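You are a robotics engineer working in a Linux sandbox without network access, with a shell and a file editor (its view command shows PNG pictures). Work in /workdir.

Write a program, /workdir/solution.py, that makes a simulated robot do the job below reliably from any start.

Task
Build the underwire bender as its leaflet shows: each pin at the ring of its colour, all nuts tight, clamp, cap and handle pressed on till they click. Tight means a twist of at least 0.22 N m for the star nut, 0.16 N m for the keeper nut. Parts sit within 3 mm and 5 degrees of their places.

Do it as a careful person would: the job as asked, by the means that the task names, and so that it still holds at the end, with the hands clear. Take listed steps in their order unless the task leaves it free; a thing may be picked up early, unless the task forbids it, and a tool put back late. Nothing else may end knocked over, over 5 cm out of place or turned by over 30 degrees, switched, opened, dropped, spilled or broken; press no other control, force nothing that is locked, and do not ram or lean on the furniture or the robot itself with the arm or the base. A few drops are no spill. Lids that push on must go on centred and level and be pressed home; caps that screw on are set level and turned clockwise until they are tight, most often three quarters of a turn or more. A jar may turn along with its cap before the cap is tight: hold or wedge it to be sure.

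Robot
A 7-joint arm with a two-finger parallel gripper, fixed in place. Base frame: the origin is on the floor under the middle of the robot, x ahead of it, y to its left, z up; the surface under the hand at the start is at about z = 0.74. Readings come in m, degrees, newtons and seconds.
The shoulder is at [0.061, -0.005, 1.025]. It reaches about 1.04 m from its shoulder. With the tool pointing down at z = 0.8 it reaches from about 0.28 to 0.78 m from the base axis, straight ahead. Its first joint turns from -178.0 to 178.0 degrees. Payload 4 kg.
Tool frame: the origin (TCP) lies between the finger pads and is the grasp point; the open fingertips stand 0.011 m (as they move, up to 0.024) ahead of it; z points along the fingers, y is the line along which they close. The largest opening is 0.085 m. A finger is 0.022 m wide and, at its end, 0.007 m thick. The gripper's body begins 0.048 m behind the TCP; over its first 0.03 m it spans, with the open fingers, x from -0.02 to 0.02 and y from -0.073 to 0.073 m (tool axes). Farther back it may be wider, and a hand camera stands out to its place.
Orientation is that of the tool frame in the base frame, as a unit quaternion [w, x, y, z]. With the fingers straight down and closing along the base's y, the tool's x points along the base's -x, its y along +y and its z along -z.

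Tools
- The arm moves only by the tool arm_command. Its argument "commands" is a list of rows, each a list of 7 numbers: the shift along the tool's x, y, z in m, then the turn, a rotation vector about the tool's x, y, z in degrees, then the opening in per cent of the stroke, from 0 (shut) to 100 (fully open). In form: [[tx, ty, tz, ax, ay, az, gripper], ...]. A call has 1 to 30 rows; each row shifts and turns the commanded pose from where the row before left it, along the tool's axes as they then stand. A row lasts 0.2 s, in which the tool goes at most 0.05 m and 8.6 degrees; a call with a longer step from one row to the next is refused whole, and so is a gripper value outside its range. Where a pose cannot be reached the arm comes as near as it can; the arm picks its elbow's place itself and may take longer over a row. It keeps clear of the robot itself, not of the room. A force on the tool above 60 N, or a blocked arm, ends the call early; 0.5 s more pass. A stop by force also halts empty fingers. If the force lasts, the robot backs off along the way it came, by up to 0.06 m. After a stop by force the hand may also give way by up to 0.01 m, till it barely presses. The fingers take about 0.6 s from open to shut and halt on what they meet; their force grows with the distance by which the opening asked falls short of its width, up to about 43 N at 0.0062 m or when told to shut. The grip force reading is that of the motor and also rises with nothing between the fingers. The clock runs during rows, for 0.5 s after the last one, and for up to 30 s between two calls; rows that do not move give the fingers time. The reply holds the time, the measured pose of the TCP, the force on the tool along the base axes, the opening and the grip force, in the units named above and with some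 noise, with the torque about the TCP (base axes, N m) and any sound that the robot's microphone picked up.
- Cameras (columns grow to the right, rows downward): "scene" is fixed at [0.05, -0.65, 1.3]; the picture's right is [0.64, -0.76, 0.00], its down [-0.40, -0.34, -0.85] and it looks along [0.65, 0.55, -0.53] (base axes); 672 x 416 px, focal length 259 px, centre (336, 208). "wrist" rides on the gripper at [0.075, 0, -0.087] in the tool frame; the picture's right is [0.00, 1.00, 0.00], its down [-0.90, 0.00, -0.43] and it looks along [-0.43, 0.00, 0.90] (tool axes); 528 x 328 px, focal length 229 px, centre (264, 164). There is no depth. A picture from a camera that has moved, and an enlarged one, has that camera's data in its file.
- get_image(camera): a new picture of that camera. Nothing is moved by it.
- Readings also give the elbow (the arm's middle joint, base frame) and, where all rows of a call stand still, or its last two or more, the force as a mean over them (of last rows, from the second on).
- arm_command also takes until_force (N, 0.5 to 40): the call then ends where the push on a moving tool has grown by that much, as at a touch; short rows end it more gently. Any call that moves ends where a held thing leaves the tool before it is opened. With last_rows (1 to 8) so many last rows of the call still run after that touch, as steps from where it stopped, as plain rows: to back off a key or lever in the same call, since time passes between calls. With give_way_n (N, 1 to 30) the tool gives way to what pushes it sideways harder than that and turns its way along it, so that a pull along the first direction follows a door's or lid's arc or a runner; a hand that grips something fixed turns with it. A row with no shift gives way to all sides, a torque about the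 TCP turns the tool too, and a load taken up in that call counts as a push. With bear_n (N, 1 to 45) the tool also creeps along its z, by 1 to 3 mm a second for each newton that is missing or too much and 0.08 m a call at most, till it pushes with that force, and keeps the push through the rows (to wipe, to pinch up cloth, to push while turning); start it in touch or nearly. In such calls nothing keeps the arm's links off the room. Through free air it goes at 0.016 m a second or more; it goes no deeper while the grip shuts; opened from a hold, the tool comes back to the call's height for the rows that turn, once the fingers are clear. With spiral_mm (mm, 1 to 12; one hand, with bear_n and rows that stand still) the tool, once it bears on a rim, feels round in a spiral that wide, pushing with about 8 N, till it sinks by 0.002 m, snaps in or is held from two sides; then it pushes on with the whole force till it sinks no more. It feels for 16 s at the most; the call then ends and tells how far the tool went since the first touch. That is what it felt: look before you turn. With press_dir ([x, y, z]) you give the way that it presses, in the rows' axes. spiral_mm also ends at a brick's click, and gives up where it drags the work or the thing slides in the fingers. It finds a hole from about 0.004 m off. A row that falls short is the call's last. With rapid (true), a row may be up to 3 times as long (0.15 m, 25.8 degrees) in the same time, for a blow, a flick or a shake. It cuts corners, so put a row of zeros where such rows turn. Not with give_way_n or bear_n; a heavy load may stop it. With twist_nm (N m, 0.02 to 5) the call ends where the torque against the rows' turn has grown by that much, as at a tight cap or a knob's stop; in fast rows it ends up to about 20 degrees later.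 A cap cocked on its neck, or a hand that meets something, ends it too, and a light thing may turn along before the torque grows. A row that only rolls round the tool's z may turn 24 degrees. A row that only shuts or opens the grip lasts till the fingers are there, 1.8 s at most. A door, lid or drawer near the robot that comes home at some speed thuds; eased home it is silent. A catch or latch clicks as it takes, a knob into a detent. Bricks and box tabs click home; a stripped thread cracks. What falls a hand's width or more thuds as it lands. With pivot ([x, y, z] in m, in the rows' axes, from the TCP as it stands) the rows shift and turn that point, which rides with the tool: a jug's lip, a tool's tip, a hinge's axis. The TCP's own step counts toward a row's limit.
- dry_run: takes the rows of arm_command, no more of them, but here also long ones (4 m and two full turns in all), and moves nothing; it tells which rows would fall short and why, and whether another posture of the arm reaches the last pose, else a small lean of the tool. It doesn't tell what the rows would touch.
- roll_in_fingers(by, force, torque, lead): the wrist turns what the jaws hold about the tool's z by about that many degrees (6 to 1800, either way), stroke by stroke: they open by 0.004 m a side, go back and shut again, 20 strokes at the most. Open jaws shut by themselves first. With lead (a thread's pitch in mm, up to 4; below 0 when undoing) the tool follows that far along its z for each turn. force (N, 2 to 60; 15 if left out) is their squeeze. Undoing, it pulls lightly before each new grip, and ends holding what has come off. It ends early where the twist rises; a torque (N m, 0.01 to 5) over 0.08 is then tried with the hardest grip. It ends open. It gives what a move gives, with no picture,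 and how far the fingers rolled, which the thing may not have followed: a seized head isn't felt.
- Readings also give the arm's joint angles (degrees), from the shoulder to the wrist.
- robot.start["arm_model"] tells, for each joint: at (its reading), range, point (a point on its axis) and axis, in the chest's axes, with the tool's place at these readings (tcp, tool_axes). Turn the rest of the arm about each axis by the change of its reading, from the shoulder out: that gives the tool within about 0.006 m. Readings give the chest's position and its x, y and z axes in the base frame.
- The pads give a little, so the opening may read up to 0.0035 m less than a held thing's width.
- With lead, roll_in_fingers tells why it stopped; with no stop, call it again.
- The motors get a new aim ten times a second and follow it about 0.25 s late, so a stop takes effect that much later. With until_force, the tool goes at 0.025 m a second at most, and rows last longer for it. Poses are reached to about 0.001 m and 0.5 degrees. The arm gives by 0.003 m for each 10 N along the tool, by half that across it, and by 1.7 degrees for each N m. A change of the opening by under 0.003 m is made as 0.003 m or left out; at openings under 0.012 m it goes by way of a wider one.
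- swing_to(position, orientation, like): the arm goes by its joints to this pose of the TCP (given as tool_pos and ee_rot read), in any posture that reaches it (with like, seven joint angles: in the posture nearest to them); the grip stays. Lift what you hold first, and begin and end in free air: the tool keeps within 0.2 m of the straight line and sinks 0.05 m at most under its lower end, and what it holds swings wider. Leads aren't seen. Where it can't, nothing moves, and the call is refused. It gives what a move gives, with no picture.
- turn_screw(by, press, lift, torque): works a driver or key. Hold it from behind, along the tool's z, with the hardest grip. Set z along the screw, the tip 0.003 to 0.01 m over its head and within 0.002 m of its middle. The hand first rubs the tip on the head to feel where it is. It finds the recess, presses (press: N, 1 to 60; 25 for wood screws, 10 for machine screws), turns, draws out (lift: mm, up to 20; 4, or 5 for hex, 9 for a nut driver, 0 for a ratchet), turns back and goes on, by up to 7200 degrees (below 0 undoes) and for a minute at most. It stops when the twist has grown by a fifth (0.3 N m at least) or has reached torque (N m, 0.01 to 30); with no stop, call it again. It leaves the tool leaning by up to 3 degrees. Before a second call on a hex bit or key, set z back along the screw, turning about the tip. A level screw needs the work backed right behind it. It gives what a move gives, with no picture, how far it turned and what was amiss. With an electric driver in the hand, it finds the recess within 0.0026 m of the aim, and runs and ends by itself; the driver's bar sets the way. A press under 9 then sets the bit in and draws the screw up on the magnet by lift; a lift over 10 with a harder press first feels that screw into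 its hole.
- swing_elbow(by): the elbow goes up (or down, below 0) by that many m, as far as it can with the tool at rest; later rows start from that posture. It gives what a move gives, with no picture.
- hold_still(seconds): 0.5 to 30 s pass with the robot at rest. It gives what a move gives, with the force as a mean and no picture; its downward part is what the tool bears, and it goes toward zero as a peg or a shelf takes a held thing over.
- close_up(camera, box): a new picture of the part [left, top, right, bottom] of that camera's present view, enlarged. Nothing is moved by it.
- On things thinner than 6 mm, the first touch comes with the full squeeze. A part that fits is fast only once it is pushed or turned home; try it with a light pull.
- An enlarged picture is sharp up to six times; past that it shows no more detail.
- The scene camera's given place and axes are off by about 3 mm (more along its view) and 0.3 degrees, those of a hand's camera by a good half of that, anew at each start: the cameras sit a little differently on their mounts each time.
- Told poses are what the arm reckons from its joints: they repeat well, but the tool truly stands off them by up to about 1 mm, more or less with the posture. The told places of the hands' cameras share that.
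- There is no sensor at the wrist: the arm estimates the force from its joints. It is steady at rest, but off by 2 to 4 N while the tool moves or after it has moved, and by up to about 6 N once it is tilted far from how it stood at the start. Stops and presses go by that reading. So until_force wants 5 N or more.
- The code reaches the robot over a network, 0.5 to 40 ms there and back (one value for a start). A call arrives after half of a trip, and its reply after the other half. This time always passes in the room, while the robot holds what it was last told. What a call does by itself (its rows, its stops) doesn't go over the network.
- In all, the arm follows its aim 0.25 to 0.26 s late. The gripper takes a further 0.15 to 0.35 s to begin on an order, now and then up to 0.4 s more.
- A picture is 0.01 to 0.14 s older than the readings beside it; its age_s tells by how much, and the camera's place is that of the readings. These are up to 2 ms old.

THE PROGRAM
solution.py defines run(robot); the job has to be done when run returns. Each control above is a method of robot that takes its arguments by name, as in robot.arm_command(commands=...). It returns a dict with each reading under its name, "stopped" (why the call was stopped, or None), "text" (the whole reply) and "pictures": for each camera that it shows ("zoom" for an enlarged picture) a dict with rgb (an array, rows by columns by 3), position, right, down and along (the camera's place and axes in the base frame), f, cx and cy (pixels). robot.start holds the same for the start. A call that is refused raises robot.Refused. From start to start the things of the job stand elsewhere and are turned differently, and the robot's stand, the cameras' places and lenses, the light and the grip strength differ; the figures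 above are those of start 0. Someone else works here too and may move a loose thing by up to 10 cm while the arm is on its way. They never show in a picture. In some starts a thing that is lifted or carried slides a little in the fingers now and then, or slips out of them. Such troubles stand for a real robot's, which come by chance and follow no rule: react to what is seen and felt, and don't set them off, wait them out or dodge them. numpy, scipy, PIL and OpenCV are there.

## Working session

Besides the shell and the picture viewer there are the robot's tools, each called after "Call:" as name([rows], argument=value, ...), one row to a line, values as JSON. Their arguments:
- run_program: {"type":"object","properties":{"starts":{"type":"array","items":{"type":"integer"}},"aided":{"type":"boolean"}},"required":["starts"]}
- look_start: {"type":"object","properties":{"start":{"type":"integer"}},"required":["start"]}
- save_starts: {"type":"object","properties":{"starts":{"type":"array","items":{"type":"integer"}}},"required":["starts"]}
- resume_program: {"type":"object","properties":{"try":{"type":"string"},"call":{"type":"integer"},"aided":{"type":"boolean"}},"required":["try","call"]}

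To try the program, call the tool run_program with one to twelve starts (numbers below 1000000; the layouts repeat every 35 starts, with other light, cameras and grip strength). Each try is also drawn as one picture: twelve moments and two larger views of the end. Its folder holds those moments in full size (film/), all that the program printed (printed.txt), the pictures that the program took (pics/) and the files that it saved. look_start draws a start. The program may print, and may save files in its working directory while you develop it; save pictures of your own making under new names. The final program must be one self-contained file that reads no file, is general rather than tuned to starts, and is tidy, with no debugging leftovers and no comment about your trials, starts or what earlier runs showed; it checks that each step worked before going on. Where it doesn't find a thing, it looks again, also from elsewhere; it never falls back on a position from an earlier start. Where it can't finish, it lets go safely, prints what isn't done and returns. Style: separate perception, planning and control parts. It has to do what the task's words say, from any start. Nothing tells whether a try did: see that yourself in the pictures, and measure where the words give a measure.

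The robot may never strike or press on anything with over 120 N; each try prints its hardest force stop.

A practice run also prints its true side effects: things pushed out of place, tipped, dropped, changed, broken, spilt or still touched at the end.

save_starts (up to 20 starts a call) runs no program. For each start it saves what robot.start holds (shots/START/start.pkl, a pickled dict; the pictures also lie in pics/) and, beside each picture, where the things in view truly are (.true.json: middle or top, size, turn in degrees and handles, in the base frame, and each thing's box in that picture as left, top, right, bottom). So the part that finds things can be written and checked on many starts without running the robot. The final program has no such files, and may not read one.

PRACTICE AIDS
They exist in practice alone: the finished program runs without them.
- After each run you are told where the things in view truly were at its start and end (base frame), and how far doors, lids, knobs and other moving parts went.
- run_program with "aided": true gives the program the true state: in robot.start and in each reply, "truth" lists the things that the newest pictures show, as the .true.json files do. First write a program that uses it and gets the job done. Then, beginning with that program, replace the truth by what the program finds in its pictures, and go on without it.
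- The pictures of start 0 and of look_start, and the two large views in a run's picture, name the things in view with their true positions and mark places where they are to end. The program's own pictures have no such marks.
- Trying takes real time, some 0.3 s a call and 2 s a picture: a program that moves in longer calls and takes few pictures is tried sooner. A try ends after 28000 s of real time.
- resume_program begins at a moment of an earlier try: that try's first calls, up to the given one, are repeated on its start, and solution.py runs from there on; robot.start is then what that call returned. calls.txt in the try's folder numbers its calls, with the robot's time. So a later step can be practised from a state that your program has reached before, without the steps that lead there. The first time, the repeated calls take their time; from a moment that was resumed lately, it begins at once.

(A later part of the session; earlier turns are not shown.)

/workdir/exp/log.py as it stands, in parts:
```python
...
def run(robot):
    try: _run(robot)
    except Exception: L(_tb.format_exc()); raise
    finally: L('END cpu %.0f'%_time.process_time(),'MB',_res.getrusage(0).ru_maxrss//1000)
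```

Call:
run_program(starts=[60,61,62,63,64,65,66,67], aided=true)

```text
start 60: the program crashed; ended at 178 s after 106 calls; force stops 0; side effects: none; picture: runs/028_start60/film.png
truly, at the start (base frame, m): thrust washer middle [0.638, -0.003, 0.744], turned -98.0 degrees; bending arm middle [0.534, 0.287, 0.757], turned -178.0 degrees; black lock pin middle [0.529, -0.15, 0.766], turned -12.0 degrees; green stop pin middle [0.559, -0.097, 0.78], turned -90.0 degrees; red stop pin middle [0.603, -0.097, 0.78], turned -90.0 degrees; wire former middle [0.701, 0.344, 0.751], turned -92.0 degrees; bending roller middle [0.44, 0.472, 0.747], turned 34.0 degrees; guide roller middle [0.552, -0.044, 0.747], turned -20.0 degrees; guide roller middle [0.361, 0.084, 0.747], turned 148.0 degrees; guide roller middle [0.406, -0.027, 0.747], turned 138.0 degrees; keeper plate middle [0.406, -0.282, 0.744], turned -177.0 degrees; star nut middle [0.409, 0.346, 0.749], turned 50.0 degrees; wire clamp middle [0.415, 0.295, 0.748], turned 83.0 degrees; roller cap middle [0.587, 0.345, 0.746], turned 148.0 degrees; arm handle middle [0.609, -0.241, 0.752], turned -59.0 degrees; keeper nut middle [0.379, -0.107, 0.749], turned 152.0 degrees
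truly, at the end (base frame, m): bending arm middle [0.519, 0.028, 0.781], turned -90.0 degrees; black lock pin middle [0.46, -0.038, 0.748], turned -102.0 degrees; green stop pin middle [0.559, -0.097, 0.78], turned -90.0 degrees; red stop pin middle [0.603, -0.097, 0.78], turned -90.0 degrees; wire former middle [0.701, 0.344, 0.751], turned -92.0 degrees; bending roller middle [0.44, 0.472, 0.747], turned 34.0 degrees; guide roller middle [0.545, -0.056, 0.751], turned 63.0 degrees; guide roller middle [0.361, 0.084, 0.747], turned 148.0 degrees; guide roller middle [0.406, -0.027, 0.747], turned 138.0 degrees; star nut middle [0.409, 0.346, 0.749], turned 50.0 degrees; wire clamp middle [0.415, 0.295, 0.748], turned 83.0 degrees; roller cap middle [0.587, 0.345, 0.746], turned 148.0 degrees; arm handle middle [0.609, -0.241, 0.752], turned -59.0 degrees; keeper nut middle [0.379, -0.107, 0.749], turned 152.0 degrees; keeper nut middle [0.431, -0.129, 0.749], turned -1.0 degrees; underwire bender leaflet middle [0.791, 0.05, 0.873], turned -90.0 degrees
  ret = ret.dtype.type(ret / rcount)
Traceback (most recent call last):
  File "solution.py", line 2216, in run
    try: _run(robot)
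         ~~~~^^^^^^^
  File "solution.py", line 2120, in run
    builder.carry_out(step)
    ~~~~~~~~~~~~~~~~~^^^^^^
  File "solution.py", line 2225, in _carry_out
    try: _co(s,step)
         ~~~^^^^^^^^
  File "solution.py", line 2154, in new
    r=old(*a,**k)
  File "solution.py", line 1867, in carry_out
    if self._attempt(step):
       ~~~~~~~~~~~~~^^^^^^
  File "solution.py", line 1878, in _attempt
    part, move, direct = self._choose(step)
                         ~~~~~~~~~~~~^^^^^^
  File "solution.py", line 2154, in new
    r=old(*a,**k)
  File "solution.py", line 1919, in _choose
    self.scout.search(bench.loose(step.name)[0])
    ~~~~~~~~~~~~~~~~~^^^^^^^^^^^^^^^^^^^^^^^^^^^
  File "solution.py", line 2154, in new
    r=old(*a,**k)
  File "solution.py", line 1780, in search
    bench.find_missing(finder, tumbled=True)
    ~~~~~~~~~~~~~~~~~~^^^^^^^^^^^^^^^^^^^^^^
  File "solution.py", line 1086, in find_missing
    found += finder.sightings(name, floor, tumbled and name in PINCHES)
             ~~~~~~~~~~~~~~~~^^^^^^^^^^^^^^^^^^^^^^^^^^^^^^^^^^^^^^^^^^
  File "solution.py", line 939, in sightings
    guesses = [guess for rest in attitudes(name, tumbled) for guess in self._guesses(name, rest, floor, count)]
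                                                                       ~~~~~~~~~~~~~^^^^^^^^^^^^^^^^^^^^^^^^^^
  File "solution.py", line 926, in _guesses
    score = 0.1 + answer(grain, stencil(points @ rotation.T, tangents @ rotation.T, chart.cell))
                                ~~~~~~~^^^^^^^^^^^^^^^^^^^^^^^^^^^^^^^^^^^^^^^^^^^^^^^^^^^^^^^^
  File "solution.py", line 677, in stencil
    half = int(np.abs(points[:, :2]).max() / cell) + 2
               ~~~~~~~~~~~~~~~~~~~~~~~~~^^
ValueError: zero-size array to reduction operation maximum which has no identity

start 61: the program crashed; ended at 606 s after 296 calls; force stops 0; side effects: none; picture: runs/028_start61/film.png
truly, at the start (base frame, m): thrust washer middle [0.717, 0.308, 0.744], turned 84.0 degrees; bending arm middle [0.511, -0.083, 0.757], turned -84.0 degrees; black lock pin middle [0.678, -0.086, 0.766], turned 161.0 degrees; green stop pin middle [0.659, -0.147, 0.78], turned -90.0 degrees; red stop pin middle [0.703, -0.147, 0.78], turned -90.0 degrees; wire former middle [0.463, 0.142, 0.751], turned 171.0 degrees; bending roller middle [0.636, 0.325, 0.747], turned 4.0 degrees; guide roller middle [0.51, -0.334, 0.747], turned -60.0 degrees; guide roller middle [0.744, 0.087, 0.747], turned -149.0 degrees; guide roller middle [0.75, -0.086, 0.747], turned 50.0 degrees; keeper plate middle [0.565, -0.252, 0.744], turned 170.0 degrees; star nut middle [0.53, 0.239, 0.749], turned 135.0 degrees; wire clamp middle [0.464, 0.312, 0.748], turned -134.0 degrees; roller cap middle [0.58, 0.43, 0.746], turned 177.0 degrees; arm handle middle [0.735, -0.21, 0.752], turned 177.0 degrees; keeper nut middle [0.673, -0.263, 0.749], turned 10.0 degrees
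truly, at the end (base frame, m): bending arm middle [0.62, -0.022, 0.781], turned -89.0 degrees; black lock pin middle [0.619, -0.056, 0.771], turned 122.0 degrees; green stop pin middle [0.659, -0.147, 0.78], turned -90.0 degrees; red stop pin middle [0.703, -0.147, 0.78], turned -90.0 degrees; wire former middle [0.619, 0.03, 0.785], turned -90.0 degrees; bending roller middle [0.62, -0.022, 0.781], turned 18.0 degrees; guide roller middle [0.51, -0.334, 0.747], turned -60.0 degrees; guide roller middle [0.744, 0.087, 0.747], turned -149.0 degrees; guide roller middle [0.75, -0.086, 0.747], turned 50.0 degrees; keeper plate middle [0.565, -0.252, 0.744], turned 170.0 degrees; star nut middle [0.619, 0.041, 0.805], turned 80.0 degrees; wire clamp middle [0.583, 0.047, 0.793], turned 156.0 degrees; roller cap middle [0.58, 0.43, 0.746], turned 177.0 degrees; arm handle middle [0.756, -0.187, 0.752], turned -51.0 degrees; keeper nut middle [0.673, -0.263, 0.749], turned 10.0 degrees; keeper nut middle [0.736, -0.308, 0.749], turned 124.0 degrees
  ret = ret.dtype.type(ret / rcount)
Traceback (most recent call last):
  File "solution.py", line 2216, in run
    try: _run(robot)
         ~~~~^^^^^^^
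  File "solution.py", line 2120, in run
    builder.carry_out(step)
    ~~~~~~~~~~~~~~~~~^^^^^^
  File "solution.py", line 2225, in _carry_out
    try: _co(s,step)
         ~~~^^^^^^^^
  File "solution.py", line 2154, in new
    r=old(*a,**k)
  File "solution.py", line 1867, in carry_out
    if self._attempt(step):
       ~~~~~~~~~~~~~^^^^^^
  File "solution.py", line 1878, in _attempt
    part, move, direct = self._choose(step)
                         ~~~~~~~~~~~~^^^^^^
  File "solution.py", line 2154, in new
    r=old(*a,**k)
  File "solution.py", line 1919, in _choose
    self.scout.search(bench.loose(step.name)[0])
    ~~~~~~~~~~~~~~~~~^^^^^^^^^^^^^^^^^^^^^^^^^^^
  File "solution.py", line 2154, in new
    r=old(*a,**k)
  File "solution.py", line 1780, in search
    bench.find_missing(finder, tumbled=True)
    ~~~~~~~~~~~~~~~~~~^^^^^^^^^^^^^^^^^^^^^^
  File "solution.py", line 1086, in find_missing
    found += finder.sightings(name, floor, tumbled and name in PINCHES)
             ~~~~~~~~~~~~~~~~^^^^^^^^^^^^^^^^^^^^^^^^^^^^^^^^^^^^^^^^^^
  File "solution.py", line 939, in sightings
    guesses = [guess for rest in attitudes(name, tumbled) for guess in self._guesses(name, rest, floor, count)]
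                                                                       ~~~~~~~~~~~~~^^^^^^^^^^^^^^^^^^^^^^^^^^
  File "solution.py", line 926, in _guesses
    score = 0.1 + answer(grain, stencil(points @ rotation.T, tangents @ rotation.T, chart.cell))
                                ~~~~~~~^^^^^^^^^^^^^^^^^^^^^^^^^^^^^^^^^^^^^^^^^^^^^^^^^^^^^^^^
  File "solution.py", line 677, in stencil
    half = int(np.abs(points[:, :2]).max() / cell) + 2
               ~~~~~~~~~~~~~~~~~~~~~~~~~^^
ValueError: zero-size array to reduction operation maximum which has no identity

start 62: the program crashed; ended at 190 s after 121 calls; force stops 0; side effects: none; picture: runs/028_start62/film.png
truly, at the start (base frame, m): thrust washer middle [0.527, 0.193, 0.744], turned -75.0 degrees; bending arm middle [0.537, 0.069, 0.757], turned -84.0 degrees; black lock pin middle [0.673, 0.005, 0.766], turned 88.0 degrees; green stop pin middle [0.709, -0.047, 0.78], turned -90.0 degrees; red stop pin middle [0.753, -0.047, 0.78], turned -90.0 degrees; wire former middle [0.751, 0.453, 0.751], turned -146.0 degrees; bending roller middle [0.506, 0.417, 0.747], turned -65.0 degrees; guide roller middle [0.779, 0.203, 0.747], turned 100.0 degrees; guide roller middle [0.725, -0.161, 0.747], turned 121.0 degrees; guide roller middle [0.611, -0.003, 0.747], turned -150.0 degrees; keeper plate middle [0.543, -0.088, 0.744], turned 5.0 degrees; star nut middle [0.636, 0.353, 0.749], turned -133.0 degrees; wire clamp middle [0.576, 0.35, 0.748], turned -20.0 degrees; roller cap middle [0.666, 0.425, 0.746], turned -13.0 degrees; arm handle middle [0.789, -0.198, 0.752], turned -115.0 degrees; keeper nut middle [0.78, -0.114, 0.749], turned -125.0 degrees
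truly, at the end (base frame, m): thrust washer middle [0.669, 0.141, 0.76], turned -99.0 degrees; bending arm middle [0.669, 0.078, 0.781], turned -90.0 degrees; black lock pin middle [0.553, -0.158, 0.748], turned 164.0 degrees; green stop pin middle [0.709, -0.047, 0.78], turned -90.0 degrees; red stop pin middle [0.753, -0.047, 0.78], turned -90.0 degrees; wire former middle [0.751, 0.453, 0.751], turned -146.0 degrees; bending roller middle [0.506, 0.417, 0.747], turned -65.0 degrees; guide roller middle [0.725, -0.161, 0.747], turned 121.0 degrees; guide roller middle [0.611, -0.003, 0.747], turned -150.0 degrees; keeper plate middle [0.543, -0.088, 0.744], turned 5.0 degrees; star nut middle [0.636, 0.353, 0.749], turned -133.0 degrees; wire clamp middle [0.576, 0.35, 0.748], turned -20.0 degrees; roller cap middle [0.666, 0.425, 0.746], turned -13.0 degrees; arm handle middle [0.789, -0.198, 0.752], turned -115.0 degrees; keeper nut middle [0.78, -0.114, 0.749], turned -125.0 degrees; keeper nut middle [0.627, -0.124, 0.749], turned -57.0 degrees
  ret = ret.dtype.type(ret / rcount)
Traceback (most recent call last):
  File "solution.py", line 2216, in run
    try: _run(robot)
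         ~~~~^^^^^^^
  File "solution.py", line 2120, in run
    builder.carry_out(step)
    ~~~~~~~~~~~~~~~~~^^^^^^
  File "solution.py", line 2225, in _carry_out
    try: _co(s,step)
         ~~~^^^^^^^^
  File "solution.py", line 2154, in new
    r=old(*a,**k)
  File "solution.py", line 1867, in carry_out
    if self._attempt(step):
       ~~~~~~~~~~~~~^^^^^^
  File "solution.py", line 1878, in _attempt
    part, move, direct = self._choose(step)
                         ~~~~~~~~~~~~^^^^^^
  File "solution.py", line 2154, in new
    r=old(*a,**k)
  File "solution.py", line 1919, in _choose
    self.scout.search(bench.loose(step.name)[0])
    ~~~~~~~~~~~~~~~~~^^^^^^^^^^^^^^^^^^^^^^^^^^^
  File "solution.py", line 2154, in new
    r=old(*a,**k)
  File "solution.py", line 1780, in search
    bench.find_missing(finder, tumbled=True)
    ~~~~~~~~~~~~~~~~~~^^^^^^^^^^^^^^^^^^^^^^
  File "solution.py", line 1086, in find_missing
    found += finder.sightings(name, floor, tumbled and name in PINCHES)
             ~~~~~~~~~~~~~~~~^^^^^^^^^^^^^^^^^^^^^^^^^^^^^^^^^^^^^^^^^^
  File "solution.py", line 939, in sightings
    guesses = [guess for rest in attitudes(name, tumbled) for guess in self._guesses(name, rest, floor, count)]
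                                                                       ~~~~~~~~~~~~~^^^^^^^^^^^^^^^^^^^^^^^^^^
  File "solution.py", line 926, in _guesses
    score = 0.1 + answer(grain, stencil(points @ rotation.T, tangents @ rotation.T, chart.cell))
                                ~~~~~~~^^^^^^^^^^^^^^^^^^^^^^^^^^^^^^^^^^^^^^^^^^^^^^^^^^^^^^^^
  File "solution.py", line 677, in stencil
    half = int(np.abs(points[:, :2]).max() / cell) + 2
               ~~~~~~~~~~~~~~~~~~~~~~~~~^^
ValueError: zero-size array to reduction operation maximum which has no identity

start 63: the program crashed; ended at 228 s after 135 calls; force stops 0; side effects: none; picture: runs/028_start63/film.png
truly, at the start (base frame, m): thrust washer middle [0.412, 0.462, 0.744], turned 81.0 degrees; bending arm middle [0.377, 0.204, 0.757], turned 120.0 degrees; black lock pin middle [0.429, -0.071, 0.766], turned -68.0 degrees; green stop pin middle [0.559, -0.097, 0.78], turned -90.0 degrees; red stop pin middle [0.603, -0.097, 0.78], turned -90.0 degrees; wire former middle [0.716, 0.387, 0.751], turned 76.0 degrees; bending roller middle [0.351, 0.461, 0.747], turned 83.0 degrees; guide roller middle [0.449, -0.139, 0.747], turned -136.0 degrees; guide roller middle [0.375, 0.05, 0.747], turned -25.0 degrees; guide roller middle [0.634, -0.025, 0.747], turned 39.0 degrees; keeper plate middle [0.481, -0.226, 0.744], turned 151.0 degrees; star nut middle [0.571, 0.329, 0.749], turned 101.0 degrees; wire clamp middle [0.383, 0.323, 0.748], turned 69.0 degrees; arm handle middle [0.617, -0.242, 0.752], turned -90.0 degrees; keeper nut middle [0.527, -0.154, 0.749], turned 2.0 degrees; keeper nut middle [0.59, -0.175, 0.749], turned -168.0 degrees
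truly, at the end (base frame, m): bending arm middle [0.519, 0.028, 0.781], turned -90.0 degrees; black lock pin middle [0.385, 0.027, 0.748], turned 171.0 degrees; green stop pin middle [0.559, -0.097, 0.78], turned -90.0 degrees; red stop pin middle [0.603, -0.097, 0.78], turned -90.0 degrees; wire former middle [0.716, 0.387, 0.751], turned 76.0 degrees; bending roller middle [0.351, 0.461, 0.747], turned 83.0 degrees; guide roller middle [0.449, -0.139, 0.747], turned -136.0 degrees; guide roller middle [0.366, 0.05, 0.747], turned -23.0 degrees; guide roller middle [0.634, -0.025, 0.747], turned 39.0 degrees; keeper plate middle [0.481, -0.226, 0.744], turned 151.0 degrees; star nut middle [0.571, 0.329, 0.749], turned 101.0 degrees; wire clamp middle [0.383, 0.323, 0.748], turned 69.0 degrees; roller cap middle [0.47, 0.286, 0.746], turned -153.0 degrees; arm handle middle [0.617, -0.242, 0.752], turned -90.0 degrees; keeper nut middle [0.527, -0.154, 0.749], turned 2.0 degrees; keeper nut middle [0.59, -0.175, 0.749], turned -168.0 degrees
  ret = ret.dtype.type(ret / rcount)
Traceback (most recent call last):
  File "solution.py", line 2216, in run
    try: _run(robot)
         ~~~~^^^^^^^
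  File "solution.py", line 2120, in run
    builder.carry_out(step)
    ~~~~~~~~~~~~~~~~~^^^^^^
  File "solution.py", line 2225, in _carry_out
    try: _co(s,step)
         ~~~^^^^^^^^
  File "solution.py", line 2154, in new
    r=old(*a,**k)
  File "solution.py", line 1867, in carry_out
    if self._attempt(step):
       ~~~~~~~~~~~~~^^^^^^
  File "solution.py", line 1878, in _attempt
    part, move, direct = self._choose(step)
                         ~~~~~~~~~~~~^^^^^^
  File "solution.py", line 2154, in new
    r=old(*a,**k)
  File "solution.py", line 1919, in _choose
    self.scout.search(bench.loose(step.name)[0])
    ~~~~~~~~~~~~~~~~~^^^^^^^^^^^^^^^^^^^^^^^^^^^
  File "solution.py", line 2154, in new
    r=old(*a,**k)
  File "solution.py", line 1780, in search
    bench.find_missing(finder, tumbled=True)
    ~~~~~~~~~~~~~~~~~~^^^^^^^^^^^^^^^^^^^^^^
  File "solution.py", line 1086, in find_missing
    found += finder.sightings(name, floor, tumbled and name in PINCHES)
             ~~~~~~~~~~~~~~~~^^^^^^^^^^^^^^^^^^^^^^^^^^^^^^^^^^^^^^^^^^
  File "solution.py", line 939, in sightings
    guesses = [guess for rest in attitudes(name, tumbled) for guess in self._guesses(name, rest, floor, count)]
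                                                                       ~~~~~~~~~~~~~^^^^^^^^^^^^^^^^^^^^^^^^^^
  File "solution.py", line 926, in _guesses
    score = 0.1 + answer(grain, stencil(points @ rotation.T, tangents @ rotation.T, chart.cell))
                                ~~~~~~~^^^^^^^^^^^^^^^^^^^^^^^^^^^^^^^^^^^^^^^^^^^^^^^^^^^^^^^^
  File "solution.py", line 677, in stencil
    half = int(np.abs(points[:, :2]).max() / cell) + 2
               ~~~~~~~~~~~~~~~~~~~~~~~~~^^
ValueError: zero-size array to reduction operation maximum which has no identity

start 64: the program ran to its end; ended at 1339 s after 609 calls; force stops 0; side effects: none; picture: runs/028_start64/film.png
truly, at the start (base frame, m): thrust washer middle [0.507, 0.305, 0.744], turned 176.0 degrees; bending arm middle [0.717, 0.384, 0.757], turned -11.0 degrees; black lock pin middle [0.479, -0.073, 0.766], turned -89.0 degrees; green stop pin middle [0.609, -0.147, 0.78], turned -90.0 degrees; red stop pin middle [0.653, -0.147, 0.78], turned -90.0 degrees; wire former middle [0.643, 0.264, 0.751], turned 109.0 degrees; bending roller middle [0.411, 0.331, 0.747], turned 89.0 degrees; guide roller middle [0.423, 0.115, 0.747], turned -63.0 degrees; guide roller middle [0.668, -0.267, 0.747], turned -100.0 degrees; guide roller middle [0.449, 0.069, 0.747], turned 170.0 degrees; keeper plate middle [0.507, -0.162, 0.744], turned -54.0 degrees; star nut middle [0.531, 0.238, 0.749], turned -104.0 degrees; wire clamp middle [0.443, 0.234, 0.748], turned -158.0 degrees; roller cap middle [0.509, 0.403, 0.746], turned 14.0 degrees; arm handle middle [0.672, -0.105, 0.771], turned -105.0 degrees; keeper nut middle [0.551, -0.254, 0.749], turned -82.0 degrees
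truly, at the end (base frame, m): thrust washer middle [0.569, 0.041, 0.76], turned 92.0 degrees; bending arm middle [0.677, 0.245, 0.773], turned -74.0 degrees; black lock pin middle [0.479, -0.073, 0.766], turned -89.0 degrees; green stop pin middle [0.609, -0.147, 0.78], turned -90.0 degrees; red stop pin middle [0.653, -0.147, 0.78], turned -90.0 degrees; wire former middle [0.643, 0.265, 0.751], turned 109.0 degrees; bending roller middle [0.411, 0.331, 0.747], turned 89.0 degrees; guide roller middle [0.423, 0.115, 0.747], turned -63.0 degrees; guide roller middle [0.668, -0.267, 0.747], turned -100.0 degrees; guide roller middle [0.449, 0.069, 0.747], turned 170.0 degrees; keeper plate middle [0.507, -0.162, 0.744], turned -54.0 degrees; star nut middle [0.534, 0.246, 0.749], turned -96.0 degrees; wire clamp middle [0.443, 0.234, 0.748], turned -158.0 degrees; roller cap middle [0.509, 0.403, 0.746], turned 14.0 degrees; arm handle middle [0.672, -0.105, 0.771], turned -105.0 degrees; keeper nut middle [0.551, -0.254, 0.749], turned -82.0 degrees
thrust washer: chaos; trying again
bending arm: chaos; trying again
bending arm: the fingers cannot get at it; trying again
bending arm: the fingers met something on the way down; trying again
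bending arm: the fingers cannot get at it; trying again
bending arm: the fingers cannot get at it; trying again
bending arm: it is nowhere in sight; trying again
bending arm: it is nowhere in sight; trying again
bending arm: it is nowhere in sight; trying again
bending arm: it is nowhere in sight; trying again
bending arm: it is nowhere in sight; trying again
bending arm: it is nowhere in sight; trying again
bending arm: it is nowhere in sight; trying again
bending arm: it is nowhere in sight; trying again
bending arm: it is nowhere in sight; trying again
bending arm: it is nowhere in sight; trying again
bending arm: it is nowhere in sight; trying again
Giving up: the bending arm could not be fitted. Not done: bending arm, black lock pin, wire former, star nut, bending roller, wire clamp, arm handle, roller cap, guide roller, guide roller, guide roller, keeper plate, keeper nut, keeper nut, red stop pin, green stop pin.

start 65: the program crashed; ended at 223 s after 140 calls; force stops 0; side effects: wb lock on the floor; picture: runs/028_start65/film.png
truly, at the start (base frame, m): thrust washer middle [0.583, 0.522, 0.744], turned -144.0 degrees; bending arm middle [0.547, 0.306, 0.757], turned -9.0 degrees; black lock pin middle [0.416, -0.005, 0.766], turned -179.0 degrees; green stop pin middle [0.559, -0.047, 0.78], turned -90.0 degrees; red stop pin middle [0.603, -0.047, 0.78], turned -90.0 degrees; wire former middle [0.56, 0.41, 0.751], turned -93.0 degrees; bending roller middle [0.651, 0.412, 0.747], turned 3.0 degrees; guide roller middle [0.363, -0.205, 0.747], turned -77.0 degrees; guide roller middle [0.621, 0.003, 0.747], turned -177.0 degrees; guide roller middle [0.558, -0.161, 0.747], turned 135.0 degrees; keeper plate middle [0.472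, -0.204, 0.744], turned 115.0 degrees; star nut middle [0.454, 0.425, 0.749], turned 124.0 degrees; wire clamp middle [0.377, 0.486, 0.748], turned 83.0 degrees; roller cap middle [0.471, 0.532, 0.746], turned -68.0 degrees; arm handle middle [0.723, -0.151, 0.752], turned -124.0 degrees; keeper nut middle [0.517, -0.115, 0.749], turned -110.0 degrees
truly, at the end (base frame, m): thrust washer middle [0.519, 0.141, 0.76], turned -44.0 degrees; bending arm middle [0.518, 0.078, 0.781], turned -91.0 degrees; black lock pin middle [0.422, -0.13, 0.008], turned -38.0 degrees; green stop pin middle [0.559, -0.047, 0.78], turned -90.0 degrees; red stop pin middle [0.603, -0.047, 0.78], turned -90.0 degrees; wire former middle [0.56, 0.41, 0.751], turned -93.0 degrees; guide roller middle [0.363, -0.205, 0.747], turned -77.0 degrees; guide roller middle [0.558, -0.161, 0.747], turned 135.0 degrees; keeper plate middle [0.472, -0.204, 0.744], turned 115.0 degrees; star nut middle [0.454, 0.425, 0.749], turned 124.0 degrees; arm handle middle [0.723, -0.151, 0.752], turned -124.0 degrees; keeper nut middle [0.517, -0.115, 0.749], turned -110.0 degrees; keeper nut middle [0.614, -0.162, 0.749], turned -10.0 degrees; underwire bender leaflet middle [0.783, 0.138, 0.873], turned -93.0 degrees; yellow plug middle [0.575, -0.275, 0.747], turned -90.0 degrees
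  ret = ret.dtype.type(ret / rcount)
Traceback (most recent call last):
  File "solution.py", line 2216, in run
    try: _run(robot)
         ~~~~^^^^^^^
  File "solution.py", line 2120, in run
    builder.carry_out(step)
    ~~~~~~~~~~~~~~~~~^^^^^^
  File "solution.py", line 2225, in _carry_out
    try: _co(s,step)
         ~~~^^^^^^^^
  File "solution.py", line 2154, in new
    r=old(*a,**k)
  File "solution.py", line 1867, in carry_out
    if self._attempt(step):
       ~~~~~~~~~~~~~^^^^^^
  File "solution.py", line 1878, in _attempt
    part, move, direct = self._choose(step)
                         ~~~~~~~~~~~~^^^^^^
  File "solution.py", line 2154, in new
    r=old(*a,**k)
  File "solution.py", line 1919, in _choose
    self.scout.search(bench.loose(step.name)[0])
    ~~~~~~~~~~~~~~~~~^^^^^^^^^^^^^^^^^^^^^^^^^^^
  File "solution.py", line 2154, in new
    r=old(*a,**k)
  File "solution.py", line 1780, in search
    bench.find_missing(finder, tumbled=True)
    ~~~~~~~~~~~~~~~~~~^^^^^^^^^^^^^^^^^^^^^^
  File "solution.py", line 1086, in find_missing
    found += finder.sightings(name, floor, tumbled and name in PINCHES)
             ~~~~~~~~~~~~~~~~^^^^^^^^^^^^^^^^^^^^^^^^^^^^^^^^^^^^^^^^^^
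  File "solution.py", line 939, in sightings
    guesses = [guess for rest in attitudes(name, tumbled) for guess in self._guesses(name, rest, floor, count)]
                                                                       ~~~~~~~~~~~~~^^^^^^^^^^^^^^^^^^^^^^^^^^
  File "solution.py", line 926, in _guesses
    score = 0.1 + answer(grain, stencil(points @ rotation.T, tangents @ rotation.T, chart.cell))
                                ~~~~~~~^^^^^^^^^^^^^^^^^^^^^^^^^^^^^^^^^^^^^^^^^^^^^^^^^^^^^^^^
  File "solution.py", line 677, in stencil
    half = int(np.abs(points[:, :2]).max() / cell) + 2
               ~~~~~~~~~~~~~~~~~~~~~~~~~^^
ValueError: zero-size array to reduction operation maximum which has no identity

start 66: the program crashed; ended at 193 s after 116 calls; force stops 0; side effects: none; picture: runs/028_start66/film.png
truly, at the start (base frame, m): thrust washer middle [0.528, 0.422, 0.744], turned -19.0 degrees; bending arm middle [0.397, 0.319, 0.757], turned 88.0 degrees; black lock pin middle [0.5, 0.002, 0.766], turned 101.0 degrees; green stop pin middle [0.609, -0.047, 0.78], turned -90.0 degrees; red stop pin middle [0.653, -0.047, 0.78], turned -90.0 degrees; wire former middle [0.662, 0.496, 0.751], turned -66.0 degrees; bending roller middle [0.45, 0.297, 0.747], turned -102.0 degrees; guide roller middle [0.433, 0.138, 0.747], turned 83.0 degrees; guide roller middle [0.415, -0.267, 0.747], turned 149.0 degrees; guide roller middle [0.562, -0.231, 0.747], turned -20.0 degrees; keeper plate middle [0.442, 0.032, 0.744], turned 108.0 degrees; star nut middle [0.581, 0.347, 0.749], turned -56.0 degrees; wire clamp middle [0.463, 0.415, 0.748], turned -52.0 degrees; roller cap middle [0.481, 0.489, 0.746], turned -78.0 degrees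; arm handle middle [0.635, -0.207, 0.752], turned 137.0 degrees; keeper nut middle [0.464, -0.149, 0.749], turned -46.0 degrees
truly, at the end (base frame, m): thrust washer middle [0.569, 0.141, 0.76], turned 50.0 degrees; bending arm middle [0.569, 0.078, 0.781], turned -90.0 degrees; black lock pin middle [0.502, 0.003, 0.767], turned 102.0 degrees; green stop pin middle [0.609, -0.047, 0.78], turned -90.0 degrees; red stop pin middle [0.653, -0.047, 0.78], turned -90.0 degrees; bending roller middle [0.45, 0.297, 0.747], turned -102.0 degrees; guide roller middle [0.433, 0.138, 0.747], turned 83.0 degrees; guide roller middle [0.415, -0.267, 0.747], turned 149.0 degrees; guide roller middle [0.562, -0.231, 0.747], turned -20.0 degrees; keeper plate middle [0.442, 0.032, 0.744], turned 108.0 degrees; wire clamp middle [0.463, 0.415, 0.748], turned -52.0 degrees; arm handle middle [0.635, -0.207, 0.752], turned 137.0 degrees; keeper nut middle [0.464, -0.149, 0.749], turned -46.0 degrees; keeper nut middle [0.551, -0.173, 0.749], turned 17.0 degrees; underwire bender leaflet middle [0.803, 0.186, 0.873], turned -92.0 degrees; yellow plug middle [0.625, -0.275, 0.747], turned -90.0 degrees
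  ret = ret.dtype.type(ret / rcount)
Traceback (most recent call last):
  File "solution.py", line 2216, in run
    try: _run(robot)
         ~~~~^^^^^^^
  File "solution.py", line 2120, in run
    builder.carry_out(step)
    ~~~~~~~~~~~~~~~~~^^^^^^
  File "solution.py", line 2225, in _carry_out
    try: _co(s,step)
         ~~~^^^^^^^^
  File "solution.py", line 2154, in new
    r=old(*a,**k)
  File "solution.py", line 1867, in carry_out
    if self._attempt(step):
       ~~~~~~~~~~~~~^^^^^^
  File "solution.py", line 1878, in _attempt
    part, move, direct = self._choose(step)
                         ~~~~~~~~~~~~^^^^^^
  File "solution.py", line 2154, in new
    r=old(*a,**k)
  File "solution.py", line 1919, in _choose
    self.scout.search(bench.loose(step.name)[0])
    ~~~~~~~~~~~~~~~~~^^^^^^^^^^^^^^^^^^^^^^^^^^^
  File "solution.py", line 2154, in new
    r=old(*a,**k)
  File "solution.py", line 1780, in search
    bench.find_missing(finder, tumbled=True)
    ~~~~~~~~~~~~~~~~~~^^^^^^^^^^^^^^^^^^^^^^
  File "solution.py", line 1086, in find_missing
    found += finder.sightings(name, floor, tumbled and name in PINCHES)
             ~~~~~~~~~~~~~~~~^^^^^^^^^^^^^^^^^^^^^^^^^^^^^^^^^^^^^^^^^^
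  File "solution.py", line 939, in sightings
    guesses = [guess for rest in attitudes(name, tumbled) for guess in self._guesses(name, rest, floor, count)]
                                                                       ~~~~~~~~~~~~~^^^^^^^^^^^^^^^^^^^^^^^^^^
  File "solution.py", line 926, in _guesses
    score = 0.1 + answer(grain, stencil(points @ rotation.T, tangents @ rotation.T, chart.cell))
                                ~~~~~~~^^^^^^^^^^^^^^^^^^^^^^^^^^^^^^^^^^^^^^^^^^^^^^^^^^^^^^^^
  File "solution.py", line 677, in stencil
    half = int(np.abs(points[:, :2]).max() / cell) + 2
               ~~~~~~~~~~~~~~~~~~~~~~~~~^^
ValueError: zero-size array to reduction operation maximum which has no identity

start 67: the program crashed; ended at 314 s after 173 calls; force stops 0; side effects: none; picture: runs/028_start67/film.png
truly, at the start (base frame, m): thrust washer middle [0.433, 0.053, 0.744], turned 67.0 degrees; bending arm middle [0.621, 0.284, 0.757], turned -10.0 degrees; black lock pin middle [0.599, -0.052, 0.766], turned 91.0 degrees; green stop pin middle [0.609, -0.097, 0.78], turned -90.0 degrees; red stop pin middle [0.653, -0.097, 0.78], turned -90.0 degrees; wire former middle [0.762, 0.394, 0.751], turned 89.0 degrees; bending roller middle [0.406, 0.122, 0.747], turned 64.0 degrees; guide roller middle [0.696, -0.038, 0.747], turned -53.0 degrees; guide roller middle [0.476, -0.061, 0.747], turned -129.0 degrees; guide roller middle [0.407, -0.114, 0.747], turned -67.0 degrees; keeper plate middle [0.479, -0.166, 0.744], turned -154.0 degrees; star nut middle [0.541, 0.44, 0.749], turned 1.0 degrees; wire clamp middle [0.425, 0.479, 0.748], turned 88.0 degrees; roller cap middle [0.492, 0.445, 0.746], turned -81.0 degrees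; arm handle middle [0.729, -0.153, 0.752], turned -68.0 degrees; keeper nut middle [0.598, -0.204, 0.749], turned 7.0 degrees
truly, at the end (base frame, m): bending arm middle [0.569, 0.028, 0.781], turned -90.0 degrees; black lock pin middle [0.601, -0.051, 0.767], turned 91.0 degrees; green stop pin middle [0.609, -0.097, 0.78], turned -90.0 degrees; red stop pin middle [0.653, -0.097, 0.78], turned -90.0 degrees; wire former middle [0.762, 0.394, 0.751], turned 89.0 degrees; bending roller middle [0.406, 0.122, 0.747], turned 64.0 degrees; guide roller middle [0.696, -0.038, 0.747], turned -53.0 degrees; guide roller middle [0.476, -0.061, 0.747], turned -129.0 degrees; guide roller middle [0.407, -0.114, 0.747], turned -67.0 degrees; keeper plate middle [0.479, -0.166, 0.744], turned -154.0 degrees; star nut middle [0.541, 0.44, 0.749], turned 1.0 degrees; wire clamp middle [0.425, 0.479, 0.748], turned 88.0 degrees; roller cap middle [0.492, 0.445, 0.746], turned -81.0 degrees; arm handle middle [0.729, -0.153, 0.752], turned -68.0 degrees; keeper nut middle [0.598, -0.204, 0.749], turned 7.0 degrees; underwire bender leaflet middle [0.831, 0.103, 0.873], turned -90.0 degrees
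  ret = ret.dtype.type(ret / rcount)
Traceback (most recent call last):
  File "solution.py", line 2216, in run
    try: _run(robot)
         ~~~~^^^^^^^
  File "solution.py", line 2120, in run
    builder.carry_out(step)
    ~~~~~~~~~~~~~~~~~^^^^^^
  File "solution.py", line 2225, in _carry_out
    try: _co(s,step)
         ~~~^^^^^^^^
  File "solution.py", line 2154, in new
    r=old(*a,**k)
  File "solution.py", line 1867, in carry_out
    if self._attempt(step):
       ~~~~~~~~~~~~~^^^^^^
  File "solution.py", line 1878, in _attempt
    part, move, direct = self._choose(step)
                         ~~~~~~~~~~~~^^^^^^
  File "solution.py", line 2154, in new
    r=old(*a,**k)
  File "solution.py", line 1919, in _choose
    self.scout.search(bench.loose(step.name)[0])
    ~~~~~~~~~~~~~~~~~^^^^^^^^^^^^^^^^^^^^^^^^^^^
  File "solution.py", line 2154, in new
    r=old(*a,**k)
  File "solution.py", line 1780, in search
    bench.find_missing(finder, tumbled=True)
    ~~~~~~~~~~~~~~~~~~^^^^^^^^^^^^^^^^^^^^^^
  File "solution.py", line 1086, in find_missing
    found += finder.sightings(name, floor, tumbled and name in PINCHES)
             ~~~~~~~~~~~~~~~~^^^^^^^^^^^^^^^^^^^^^^^^^^^^^^^^^^^^^^^^^^
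  File "solution.py", line 939, in sightings
    guesses = [guess for rest in attitudes(name, tumbled) for guess in self._guesses(name, rest, floor, count)]
                                                                       ~~~~~~~~~~~~~^^^^^^^^^^^^^^^^^^^^^^^^^^
  File "solution.py", line 926, in _guesses
    score = 0.1 + answer(grain, stencil(points @ rotation.T, tangents @ rotation.T, chart.cell))
                                ~~~~~~~^^^^^^^^^^^^^^^^^^^^^^^^^^^^^^^^^^^^^^^^^^^^^^^^^^^^^^^^
  File "solution.py", line 677, in stencil
    half = int(np.abs(points[:, :2]).max() / cell) + 2
               ~~~~~~~~~~~~~~~~~~~~~~~~~^^
ValueError: zero-size array to reduction operation maximum which has no identity
```

```bash
cd /workdir && sed -i 's/    except Exception: L(_tb.format_exc()); raise/    except Exception: L(_tb.format_exc()[-900:]); _print("CRASH")/' exp/log.py && for s in 60 61 62 63 64 65 66 67; do echo == $s; ./lg 028_start$s 200 | grep "####\|found\|>>>" | grep -v "chaos" | head -12; done
```

```text
== 60
 125.8 c67 #### DROP guide roller at [177.5  46.6  90.5] w 0.0
 162.8 c93 #### DROP black lock pin at [132.9   2.1 112.5] w 0.0
    found += finder.sightings(name, floor, tumbled and name in PINCHES)
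== 61
 100.0 c47 #### DROP thrust washer at [-17.6   5.4  97.1] w 0.0
 126.0 c64   found thrust washer (array([-110.7,   31.2,    4.5]), 0) true [([-111.3, 30.9, 3.7], 0, 64.0)] lost []
 155.7 c89 #### DROP bending arm at [ 89.2 -46.2 107.1] w 0.0
 184.7 c103   found bending arm (array([ 123.5, -105.3,    1. ]), 0) true [([123.8, -104.8, 0.7], 0, -79.0)] lost []
 236.5 c149 #### DROP wire former at [ -83.6 -121.6  108.2] w 0.0
 261.3 c163   found wire former (array([ -96. , -145.1,   -4.9]), 0) true [([-96.2, -145.0, -5.3], 0, 162.0)] lost []
 592.0 c284 #### DROP arm handle at [239.   85.8  74.2] w 0.0
    found += finder.sightings(name, floor, tumbled and name in PINCHES)
== 62
 116.0 c63 #### DROP black lock pin at [317.8 -76.7  91.3] w 0.0
    found += finder.sightings(name, floor, tumbled and name in PINCHES)
== 63
  95.4 c47 #### DROP thrust washer at [-222.   -64.5   96.4] w 0.0
 120.5 c63   found thrust washer (array([-299.1,  -61.7,  -11.7]), 0) true [([-299.0, -62.2, -11.4], 180, 171.0)] lost []
 149.9 c85 #### DROP bending arm at [-106.3 -138.5   60.2] w 0.0
 182.4 c100   found bending arm (array([-112.7, -142.6,    1.5]), 0) true [([-112.9, -142.1, 1.6], 0, 125.0)] lost []
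 215.2 c123 #### DROP black lock pin at [109.3 -18.4  98.7] w 0.0
    found += finder.sightings(name, floor, tumbled and name in PINCHES)
== 64
  97.0 c47 #### DROP thrust washer at [-112.1  -26.4   96.7] w 0.0
 131.2 c64   found thrust washer (array([-172.3,  -46.7,   -1.9]), 37) true [([-172.0, -46.9, -1.6], 37, 163.0)] lost []
 181.3 c98 #### DROP bending arm at [-163.6   76.5  114.4] w 0.0
 275.8 c142   found bending arm (array([-195.9,  100.2,   -5.6]), 151) true [([-208.1, 108.1, 18.4], 29, -72.0)] lost []
 275.8 c142 >>> bending arm: the fingers cannot get at it; trying again
 308.7 c154   found bending arm (array([-196.4,  105.3,   16.5]), 11) true [([-208.1, 108.1, 18.4], 29, -72.0)] lost []
 318.8 c160 >>> bending arm: the fingers met something on the way down; trying again
 403.6 c199   found bending arm (array([-194.6,   99.5,   -5.4]), 152) true [([-204.1, 108.1, 17.4], 29, -74.0)] lost []
 403.6 c199 >>> bending arm: the fingers cannot get at it; trying again
 441.9 c212   found bending arm (array([-206.2,   99.6,   -4.9]), 165) true [([-204.1, 108.1, 17.4], 29, -74.0)] lost []
 441.9 c212 >>> bending arm: the fingers cannot get at it; trying again
 514.0 c252 >>> bending arm: it is nowhere in sight; trying again
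== 65
 103.8 c51 #### DROP thrust washer at [-76.   12.   96.1] w 0.0
 132.0 c69   found thrust washer (array([-120.8,   31. ,   17.4]), 91) true [([-121.5, 31.8, 17.4], 90, -135.0)] lost []
 209.9 c127 #### DROP black lock pin at [119.9 -46.6  98.8] w 0.0
    found += finder.sightings(name, floor, tumbled and name in PINCHES)
== 66
 100.0 c49 #### DROP thrust washer at [-206.9  -28.6   95.8] w 0.0
 125.8 c65   found thrust washer (array([-240.9,  -29.8,  -11.8]), 0) true [([-240.2, -29.8, -11.3], 180, 51.0)] lost []
 179.2 c103 #### DROP black lock pin at [123.9 -44.8  98.3] w 0.0
    found += finder.sightings(name, floor, tumbled and name in PINCHES)
== 67
 101.4 c49 #### DROP thrust washer at [ 0.1 -0.8 96.5] w 0.0
 135.0 c67   found thrust washer (array([-174.6,  103. ,   -3.4]), 90) true [([46.5, 0.5, 4.6], 0, 6.0)] lost []
 158.3 c81 >>> thrust washer: it is not where it was seen; trying again
 253.4 c125   found thrust washer (array([45.3,  0.1,  4.2]), 0) true [([46.5, 0.5, 4.6], 0, 6.0)] lost []
 301.3 c161 #### DROP black lock pin at [142.1  30.4  92.7] w 0.0
    found += finder.sightings(name, floor, tumbled and name in PINCHES)
```

```bash
cd /workdir && ./lg 028_start67 200 | sed -n 8,36p; ls runs/028_start67 | grep "v0[12]\|state_se" | tr '\n' ' '; cat exp/show2.py
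```

```text
  95.2 c45    down left 0.3  F [-0.4  1.   0.8]
  97.2 c46   grasped w 37.9 j [ 17.  37.  12. 120. -19.  25.  20.]
 101.4 c49 #### DROP thrust washer at [ 0.1 -0.8 96.5] w 0.0
 101.4 c49 >>> thrust washer: chaos; trying again
 104.0 c52   on peg 18 False 0.06 0.06 0.07 0.07 0.07 0.07 0.07 0.08 0.07 0.08 0.08 0.08 0.09 0.11 0.11 0.11 0.11 0.10 False False true [([13.5, -47.5, 4.6], 0, 72.0)]
 104.0 c52   search thrust washer [0. 0. 0.]
 126.4 c65   inspect 24 0.07/181 [ 1.13 -3.33 19.15] 90.6 deg at [ 12.3 -48.4   4. ] true [([46.5, 0.5, 4.6], 0, 6.0)]
 135.0 c67   inspect 25 0.38/199 [-0.62  6.37  4.97] 37.0 deg at [-167.4  103.4   -5.9] true [([46.5, 0.5, 4.6], 0, 6.0)]
 135.0 c67   found thrust washer (array([-174.6,  103. ,   -3.4]), 90) true [([46.5, 0.5, 4.6], 0, 6.0)] lost []
 135.0 c67  choose bending arm [-192.6   51.6    1.3] stage to [-235.7 -101.2    9.3] lean 0 cost 7.8 [-10.  -0.  -0.] [40. -0. -0.] pinch 26.0
 143.6 c69   inspect 26 0.77/1 [0.11 0.11 0.05] 0.0 deg at [-192.6   51.6    1.3] true [([-192.4, 52.7, 1.6], 0, -10.0)]
 146.7 c71    down left -0.4  F [-1.  -0.6  0.5]
 147.8 c72   grasped w 25.9 j [ 33.  59.  13.  65. -14.  58. -29.]
 151.4 c75   hold 27 0.85 [-0.01 -0.18  0.01] [-0.1   0.07  0.19] w 25.9
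 153.1 c77    down left 2.3  F [-1.2  0.3  5.4]
 155.6 c79  choose thrust washer [-174.6  103.    -3.4] stage to [-217.2  -23.1    8.2] lean 30 cost 42.7 [ 80. -10.  -0.] [-50.  50.  -0.] pinch 38.0
 158.3 c81   inspect 28 0.06/199 [-4.52 -4.66  0.22] 101.4 deg at [-174.6  103.    -3.4] true [([46.5, 0.5, 4.6], 0, 6.0)]
 158.3 c81 >>> thrust washer: it is not where it was seen; trying again
 158.3 c81   search thrust washer [-174.6  103.    -3.4]
 184.6 c94   inspect 34 0.24/199 [-5.24 -3.62 -0.82] 175.6 deg at [-262.2  -40.8    0.2] true [([46.5, 0.5, 4.6], 0, 6.0)]
 194.0 c96   inspect 35 0.19/199 [6.37 0.67 5.78] 109.7 deg at [24.8  8.  31.6] true [([46.5, 0.5, 4.6], 0, 6.0)]
 201.9 c98   inspect 36 0.18/181 [ 3.22 -7.68 13.3 ] 99.5 deg at [19.6 11.5 39.2] true [([46.5, 0.5, 4.6], 0, 6.0)]
 253.4 c125   inspect 48 0.63/1 [0.39 0.31 0.09] 0.1 deg at [45.7 -0.3  4.1] true [([46.5, 0.5, 4.6], 0, 6.0)]
 253.4 c125   found thrust washer (array([45.3,  0.1,  4.2]), 0) true [([46.5, 0.5, 4.6], 0, 6.0)] lost []
 253.4 c125  choose thrust washer [45.3  0.1  4.2] direct cost 0.4 [70. -0. -0.] [10. -0. -0.] pinch 38.0
 256.1 c127   inspect 49 0.66/1 [-0.22 -0.41 -0.14] 0.5 deg at [45.3  0.1  4.2] true [([46.5, 0.5, 4.6], 0, 6.0)]
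 259.1 c129    down left 0.1  F [-1.6  1.4 -0.1]
 260.3 c130   grasped w 37.2 j [-16.  51. -36.  92.  37.  49.  36.]
 264.1 c133   hold 50 0.85 [ 0.09 -0.13 -0.  ] [-0.04 -0.06  0.  ] w 37.2
state_search018.pkl state_search028.pkl state_search057.pkl v010_survey.pkl v011_survey.pkl v012_survey.pkl v013_survey.pkl v014_survey.pkl v015_survey.pkl v016_survey.pkl v017_pre_thrust_washer.pkl v018_post_thrust_washer.pkl v019_search.pkl v020_search.pkl v021_search.pkl v022_search.pkl v023_search.pkl v024_pre_thrust_washer.pkl v025_pre_thrust_washer.pkl v026_pre_bending_arm.pkl v027_hand_bending_arm.pkl v028_pre_thrust_washer.pkl v029_search.pkl from dev import *
import re
pat=sys.argv[1]; cols=int(sys.argv[2]) if len(sys.argv)>2 else 4; sc=float(sys.argv[3]) if len(sys.argv)>3 else 0.6
ims=[]
for f in sorted(glob.glob('runs/*/v*.pkl')):
    if re.search(pat,f):
        im=cv2.resize(load(f).rgb.astype(np.uint8),None,fx=sc,fy=sc,interpolation=cv2.INTER_AREA); cv2.putText(im,f[5:-4].replace('start',''),(3,12),0,0.42,(255,0,255)); ims.append(im)
sheet(ims,'v/a.png',cols); print(len(ims))
```

```bash
cd /workdir && ./lg 028_start64 200 | sed -n 24,48p; ls runs/028_start64 | grep "v0[234]\|state_se" | tr '\n' ' '; python3 -m exp.show2 '028_start64/v0(29|3[0-6])' 3 0.8
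```

```text
 158.3 c81   grasped w 38.0 j [ 25.  50. -17.  88.  18.  45. -19.]
 161.9 c84   hold 27 0.85 [-0.15  0.02 -0.02] [ 0.02 -0.24  0.  ] w 37.6
 161.9 c85   seat 28 [-0.17 -0.16  0.04] entry [0. 0. 0.]
 166.1 c87    down left 1.0  F [-0.7 -0.3  3.3]
 166.1 c87   lowered True [0.37 0.65 0.01] j [ -3.  46. -12.  92.  13.  43.  -7.]
 168.3 c90   on peg 29 True 0.62 0.59 0.55 0.28 0.23 0.20 0.17 0.11 0.10 0.08 0.08 0.07 0.06 0.07 0.05 0.05 0.04 0.04 [-0.4  -0.13 -0.79] yaw 0.0 true [([-0.1, 0.2, 4.4], 0, 92.0)]
 168.3 c90 STEP 1 bending arm
 168.3 c90  choose bending arm [-343.4  148.     1.1] direct cost 3.9 [-11.  10.  -0.] [-90.  10.   0.] pinch 26.0
 172.8 c92   inspect 30 0.78/1 [-0.45  0.11  0.08] 0.0 deg at [-343.4  148.     1.1] true [([-343.2, 148.0, 1.4], 0, -11.0)]
 175.9 c94    down left -0.4  F [-0.1 -1.4  2.2]
 177.0 c95   grasped w 26.0 j [ 33.  76.  -3.  25.  10.  72. -47.]
 181.3 c98 #### DROP bending arm at [-163.6   76.5  114.4] w 0.0
 181.3 c98 >>> bending arm: chaos; trying again
 183.3 c100   search bending arm [-157.8   81.9  103.7]
 210.1 c112   inspect 36 0.11/10 [-0.55 -0.92  0.03] 3.4 deg at [ 34.4 -51.3  16.7] true [([-208.1, 108.1, 18.4], 29, -72.0)]
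 212.0 c114   inspect 37 0.09/10 [-0.73 -2.22 -0.1 ] 0.5 deg at [ 31.1 -47.8  33.8] true [([-208.1, 108.1, 18.4], 29, -72.0)]
 275.8 c142   inspect 49 0.50/10 [-0.14  2.41  0.07] 0.5 deg at [-193.7  100.8   -5.7] true [([-208.1, 108.1, 18.4], 29, -72.0)]
 275.8 c142   found bending arm (array([-195.9,  100.2,   -5.6]), 151) true [([-208.1, 108.1, 18.4], 29, -72.0)] lost []
 275.8 c142 >>> bending arm: the fingers cannot get at it; trying again
 275.8 c142   search bending arm [-195.9  100.2   -5.6]
 308.7 c154   inspect 55 0.36/10 [ 0.74 -0.46  0.1 ] 0.1 deg at [-196.9  104.5   16.4] true [([-208.1, 108.1, 18.4], 29, -72.0)]
 308.7 c154   found bending arm (array([-196.4,  105.3,   16.5]), 11) true [([-208.1, 108.1, 18.4], 29, -72.0)] lost []
 308.7 c154  choose bending arm [-196.4  105.3   16.5] direct cost 14.3 [-70. -10.  -0.] [92.  0. -0.] pinch 8.0
 313.6 c156   inspect 56 0.39/10 [0.99 1.21 0.11] 1.3 deg at [-196.4  105.3   16.5] true [([-208.1, 108.1, 18.4], 29, -72.0)]
 316.8 c158    down left 19.4 touch F [ 0.8 -1.3  2. ]
state_search017.pkl state_search030.pkl state_search049.pkl state_search056.pkl state_search073.pkl state_search079.pkl state_search096.pkl state_search112.pkl state_search128.pkl state_search144.pkl state_search161.pkl state_search177.pkl state_search193.pkl state_search209.pkl state_search225.pkl state_search241.pkl v020_search.pkl v021_search.pkl v022_search.pkl v023_pre_thrust_washer.pkl v024_pre_thrust_washer.pkl v025_hand_thrust_washer.pkl v026_pre_thrust_washer.pkl v027_hand_thrust_washer.pkl v028_wide_thrust_washer.pkl v029_post_thrust_washer.pkl v030_pre_bending_arm.pkl v031_search.pkl v032_search.pkl v033_search.pkl v034_search.pkl v035_search.pkl v036_pre_bending_arm.pkl v037_pre_bending_arm.pkl v038_search.pkl v039_search.pkl v040_search.pkl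 v041_search.pkl v042_search.pkl v043_search.pkl v044_search.pkl v045_search.pkl v046_search.pkl v047_search.pkl v048_search.pkl v049_pre_bending_arm.pkl 8
```

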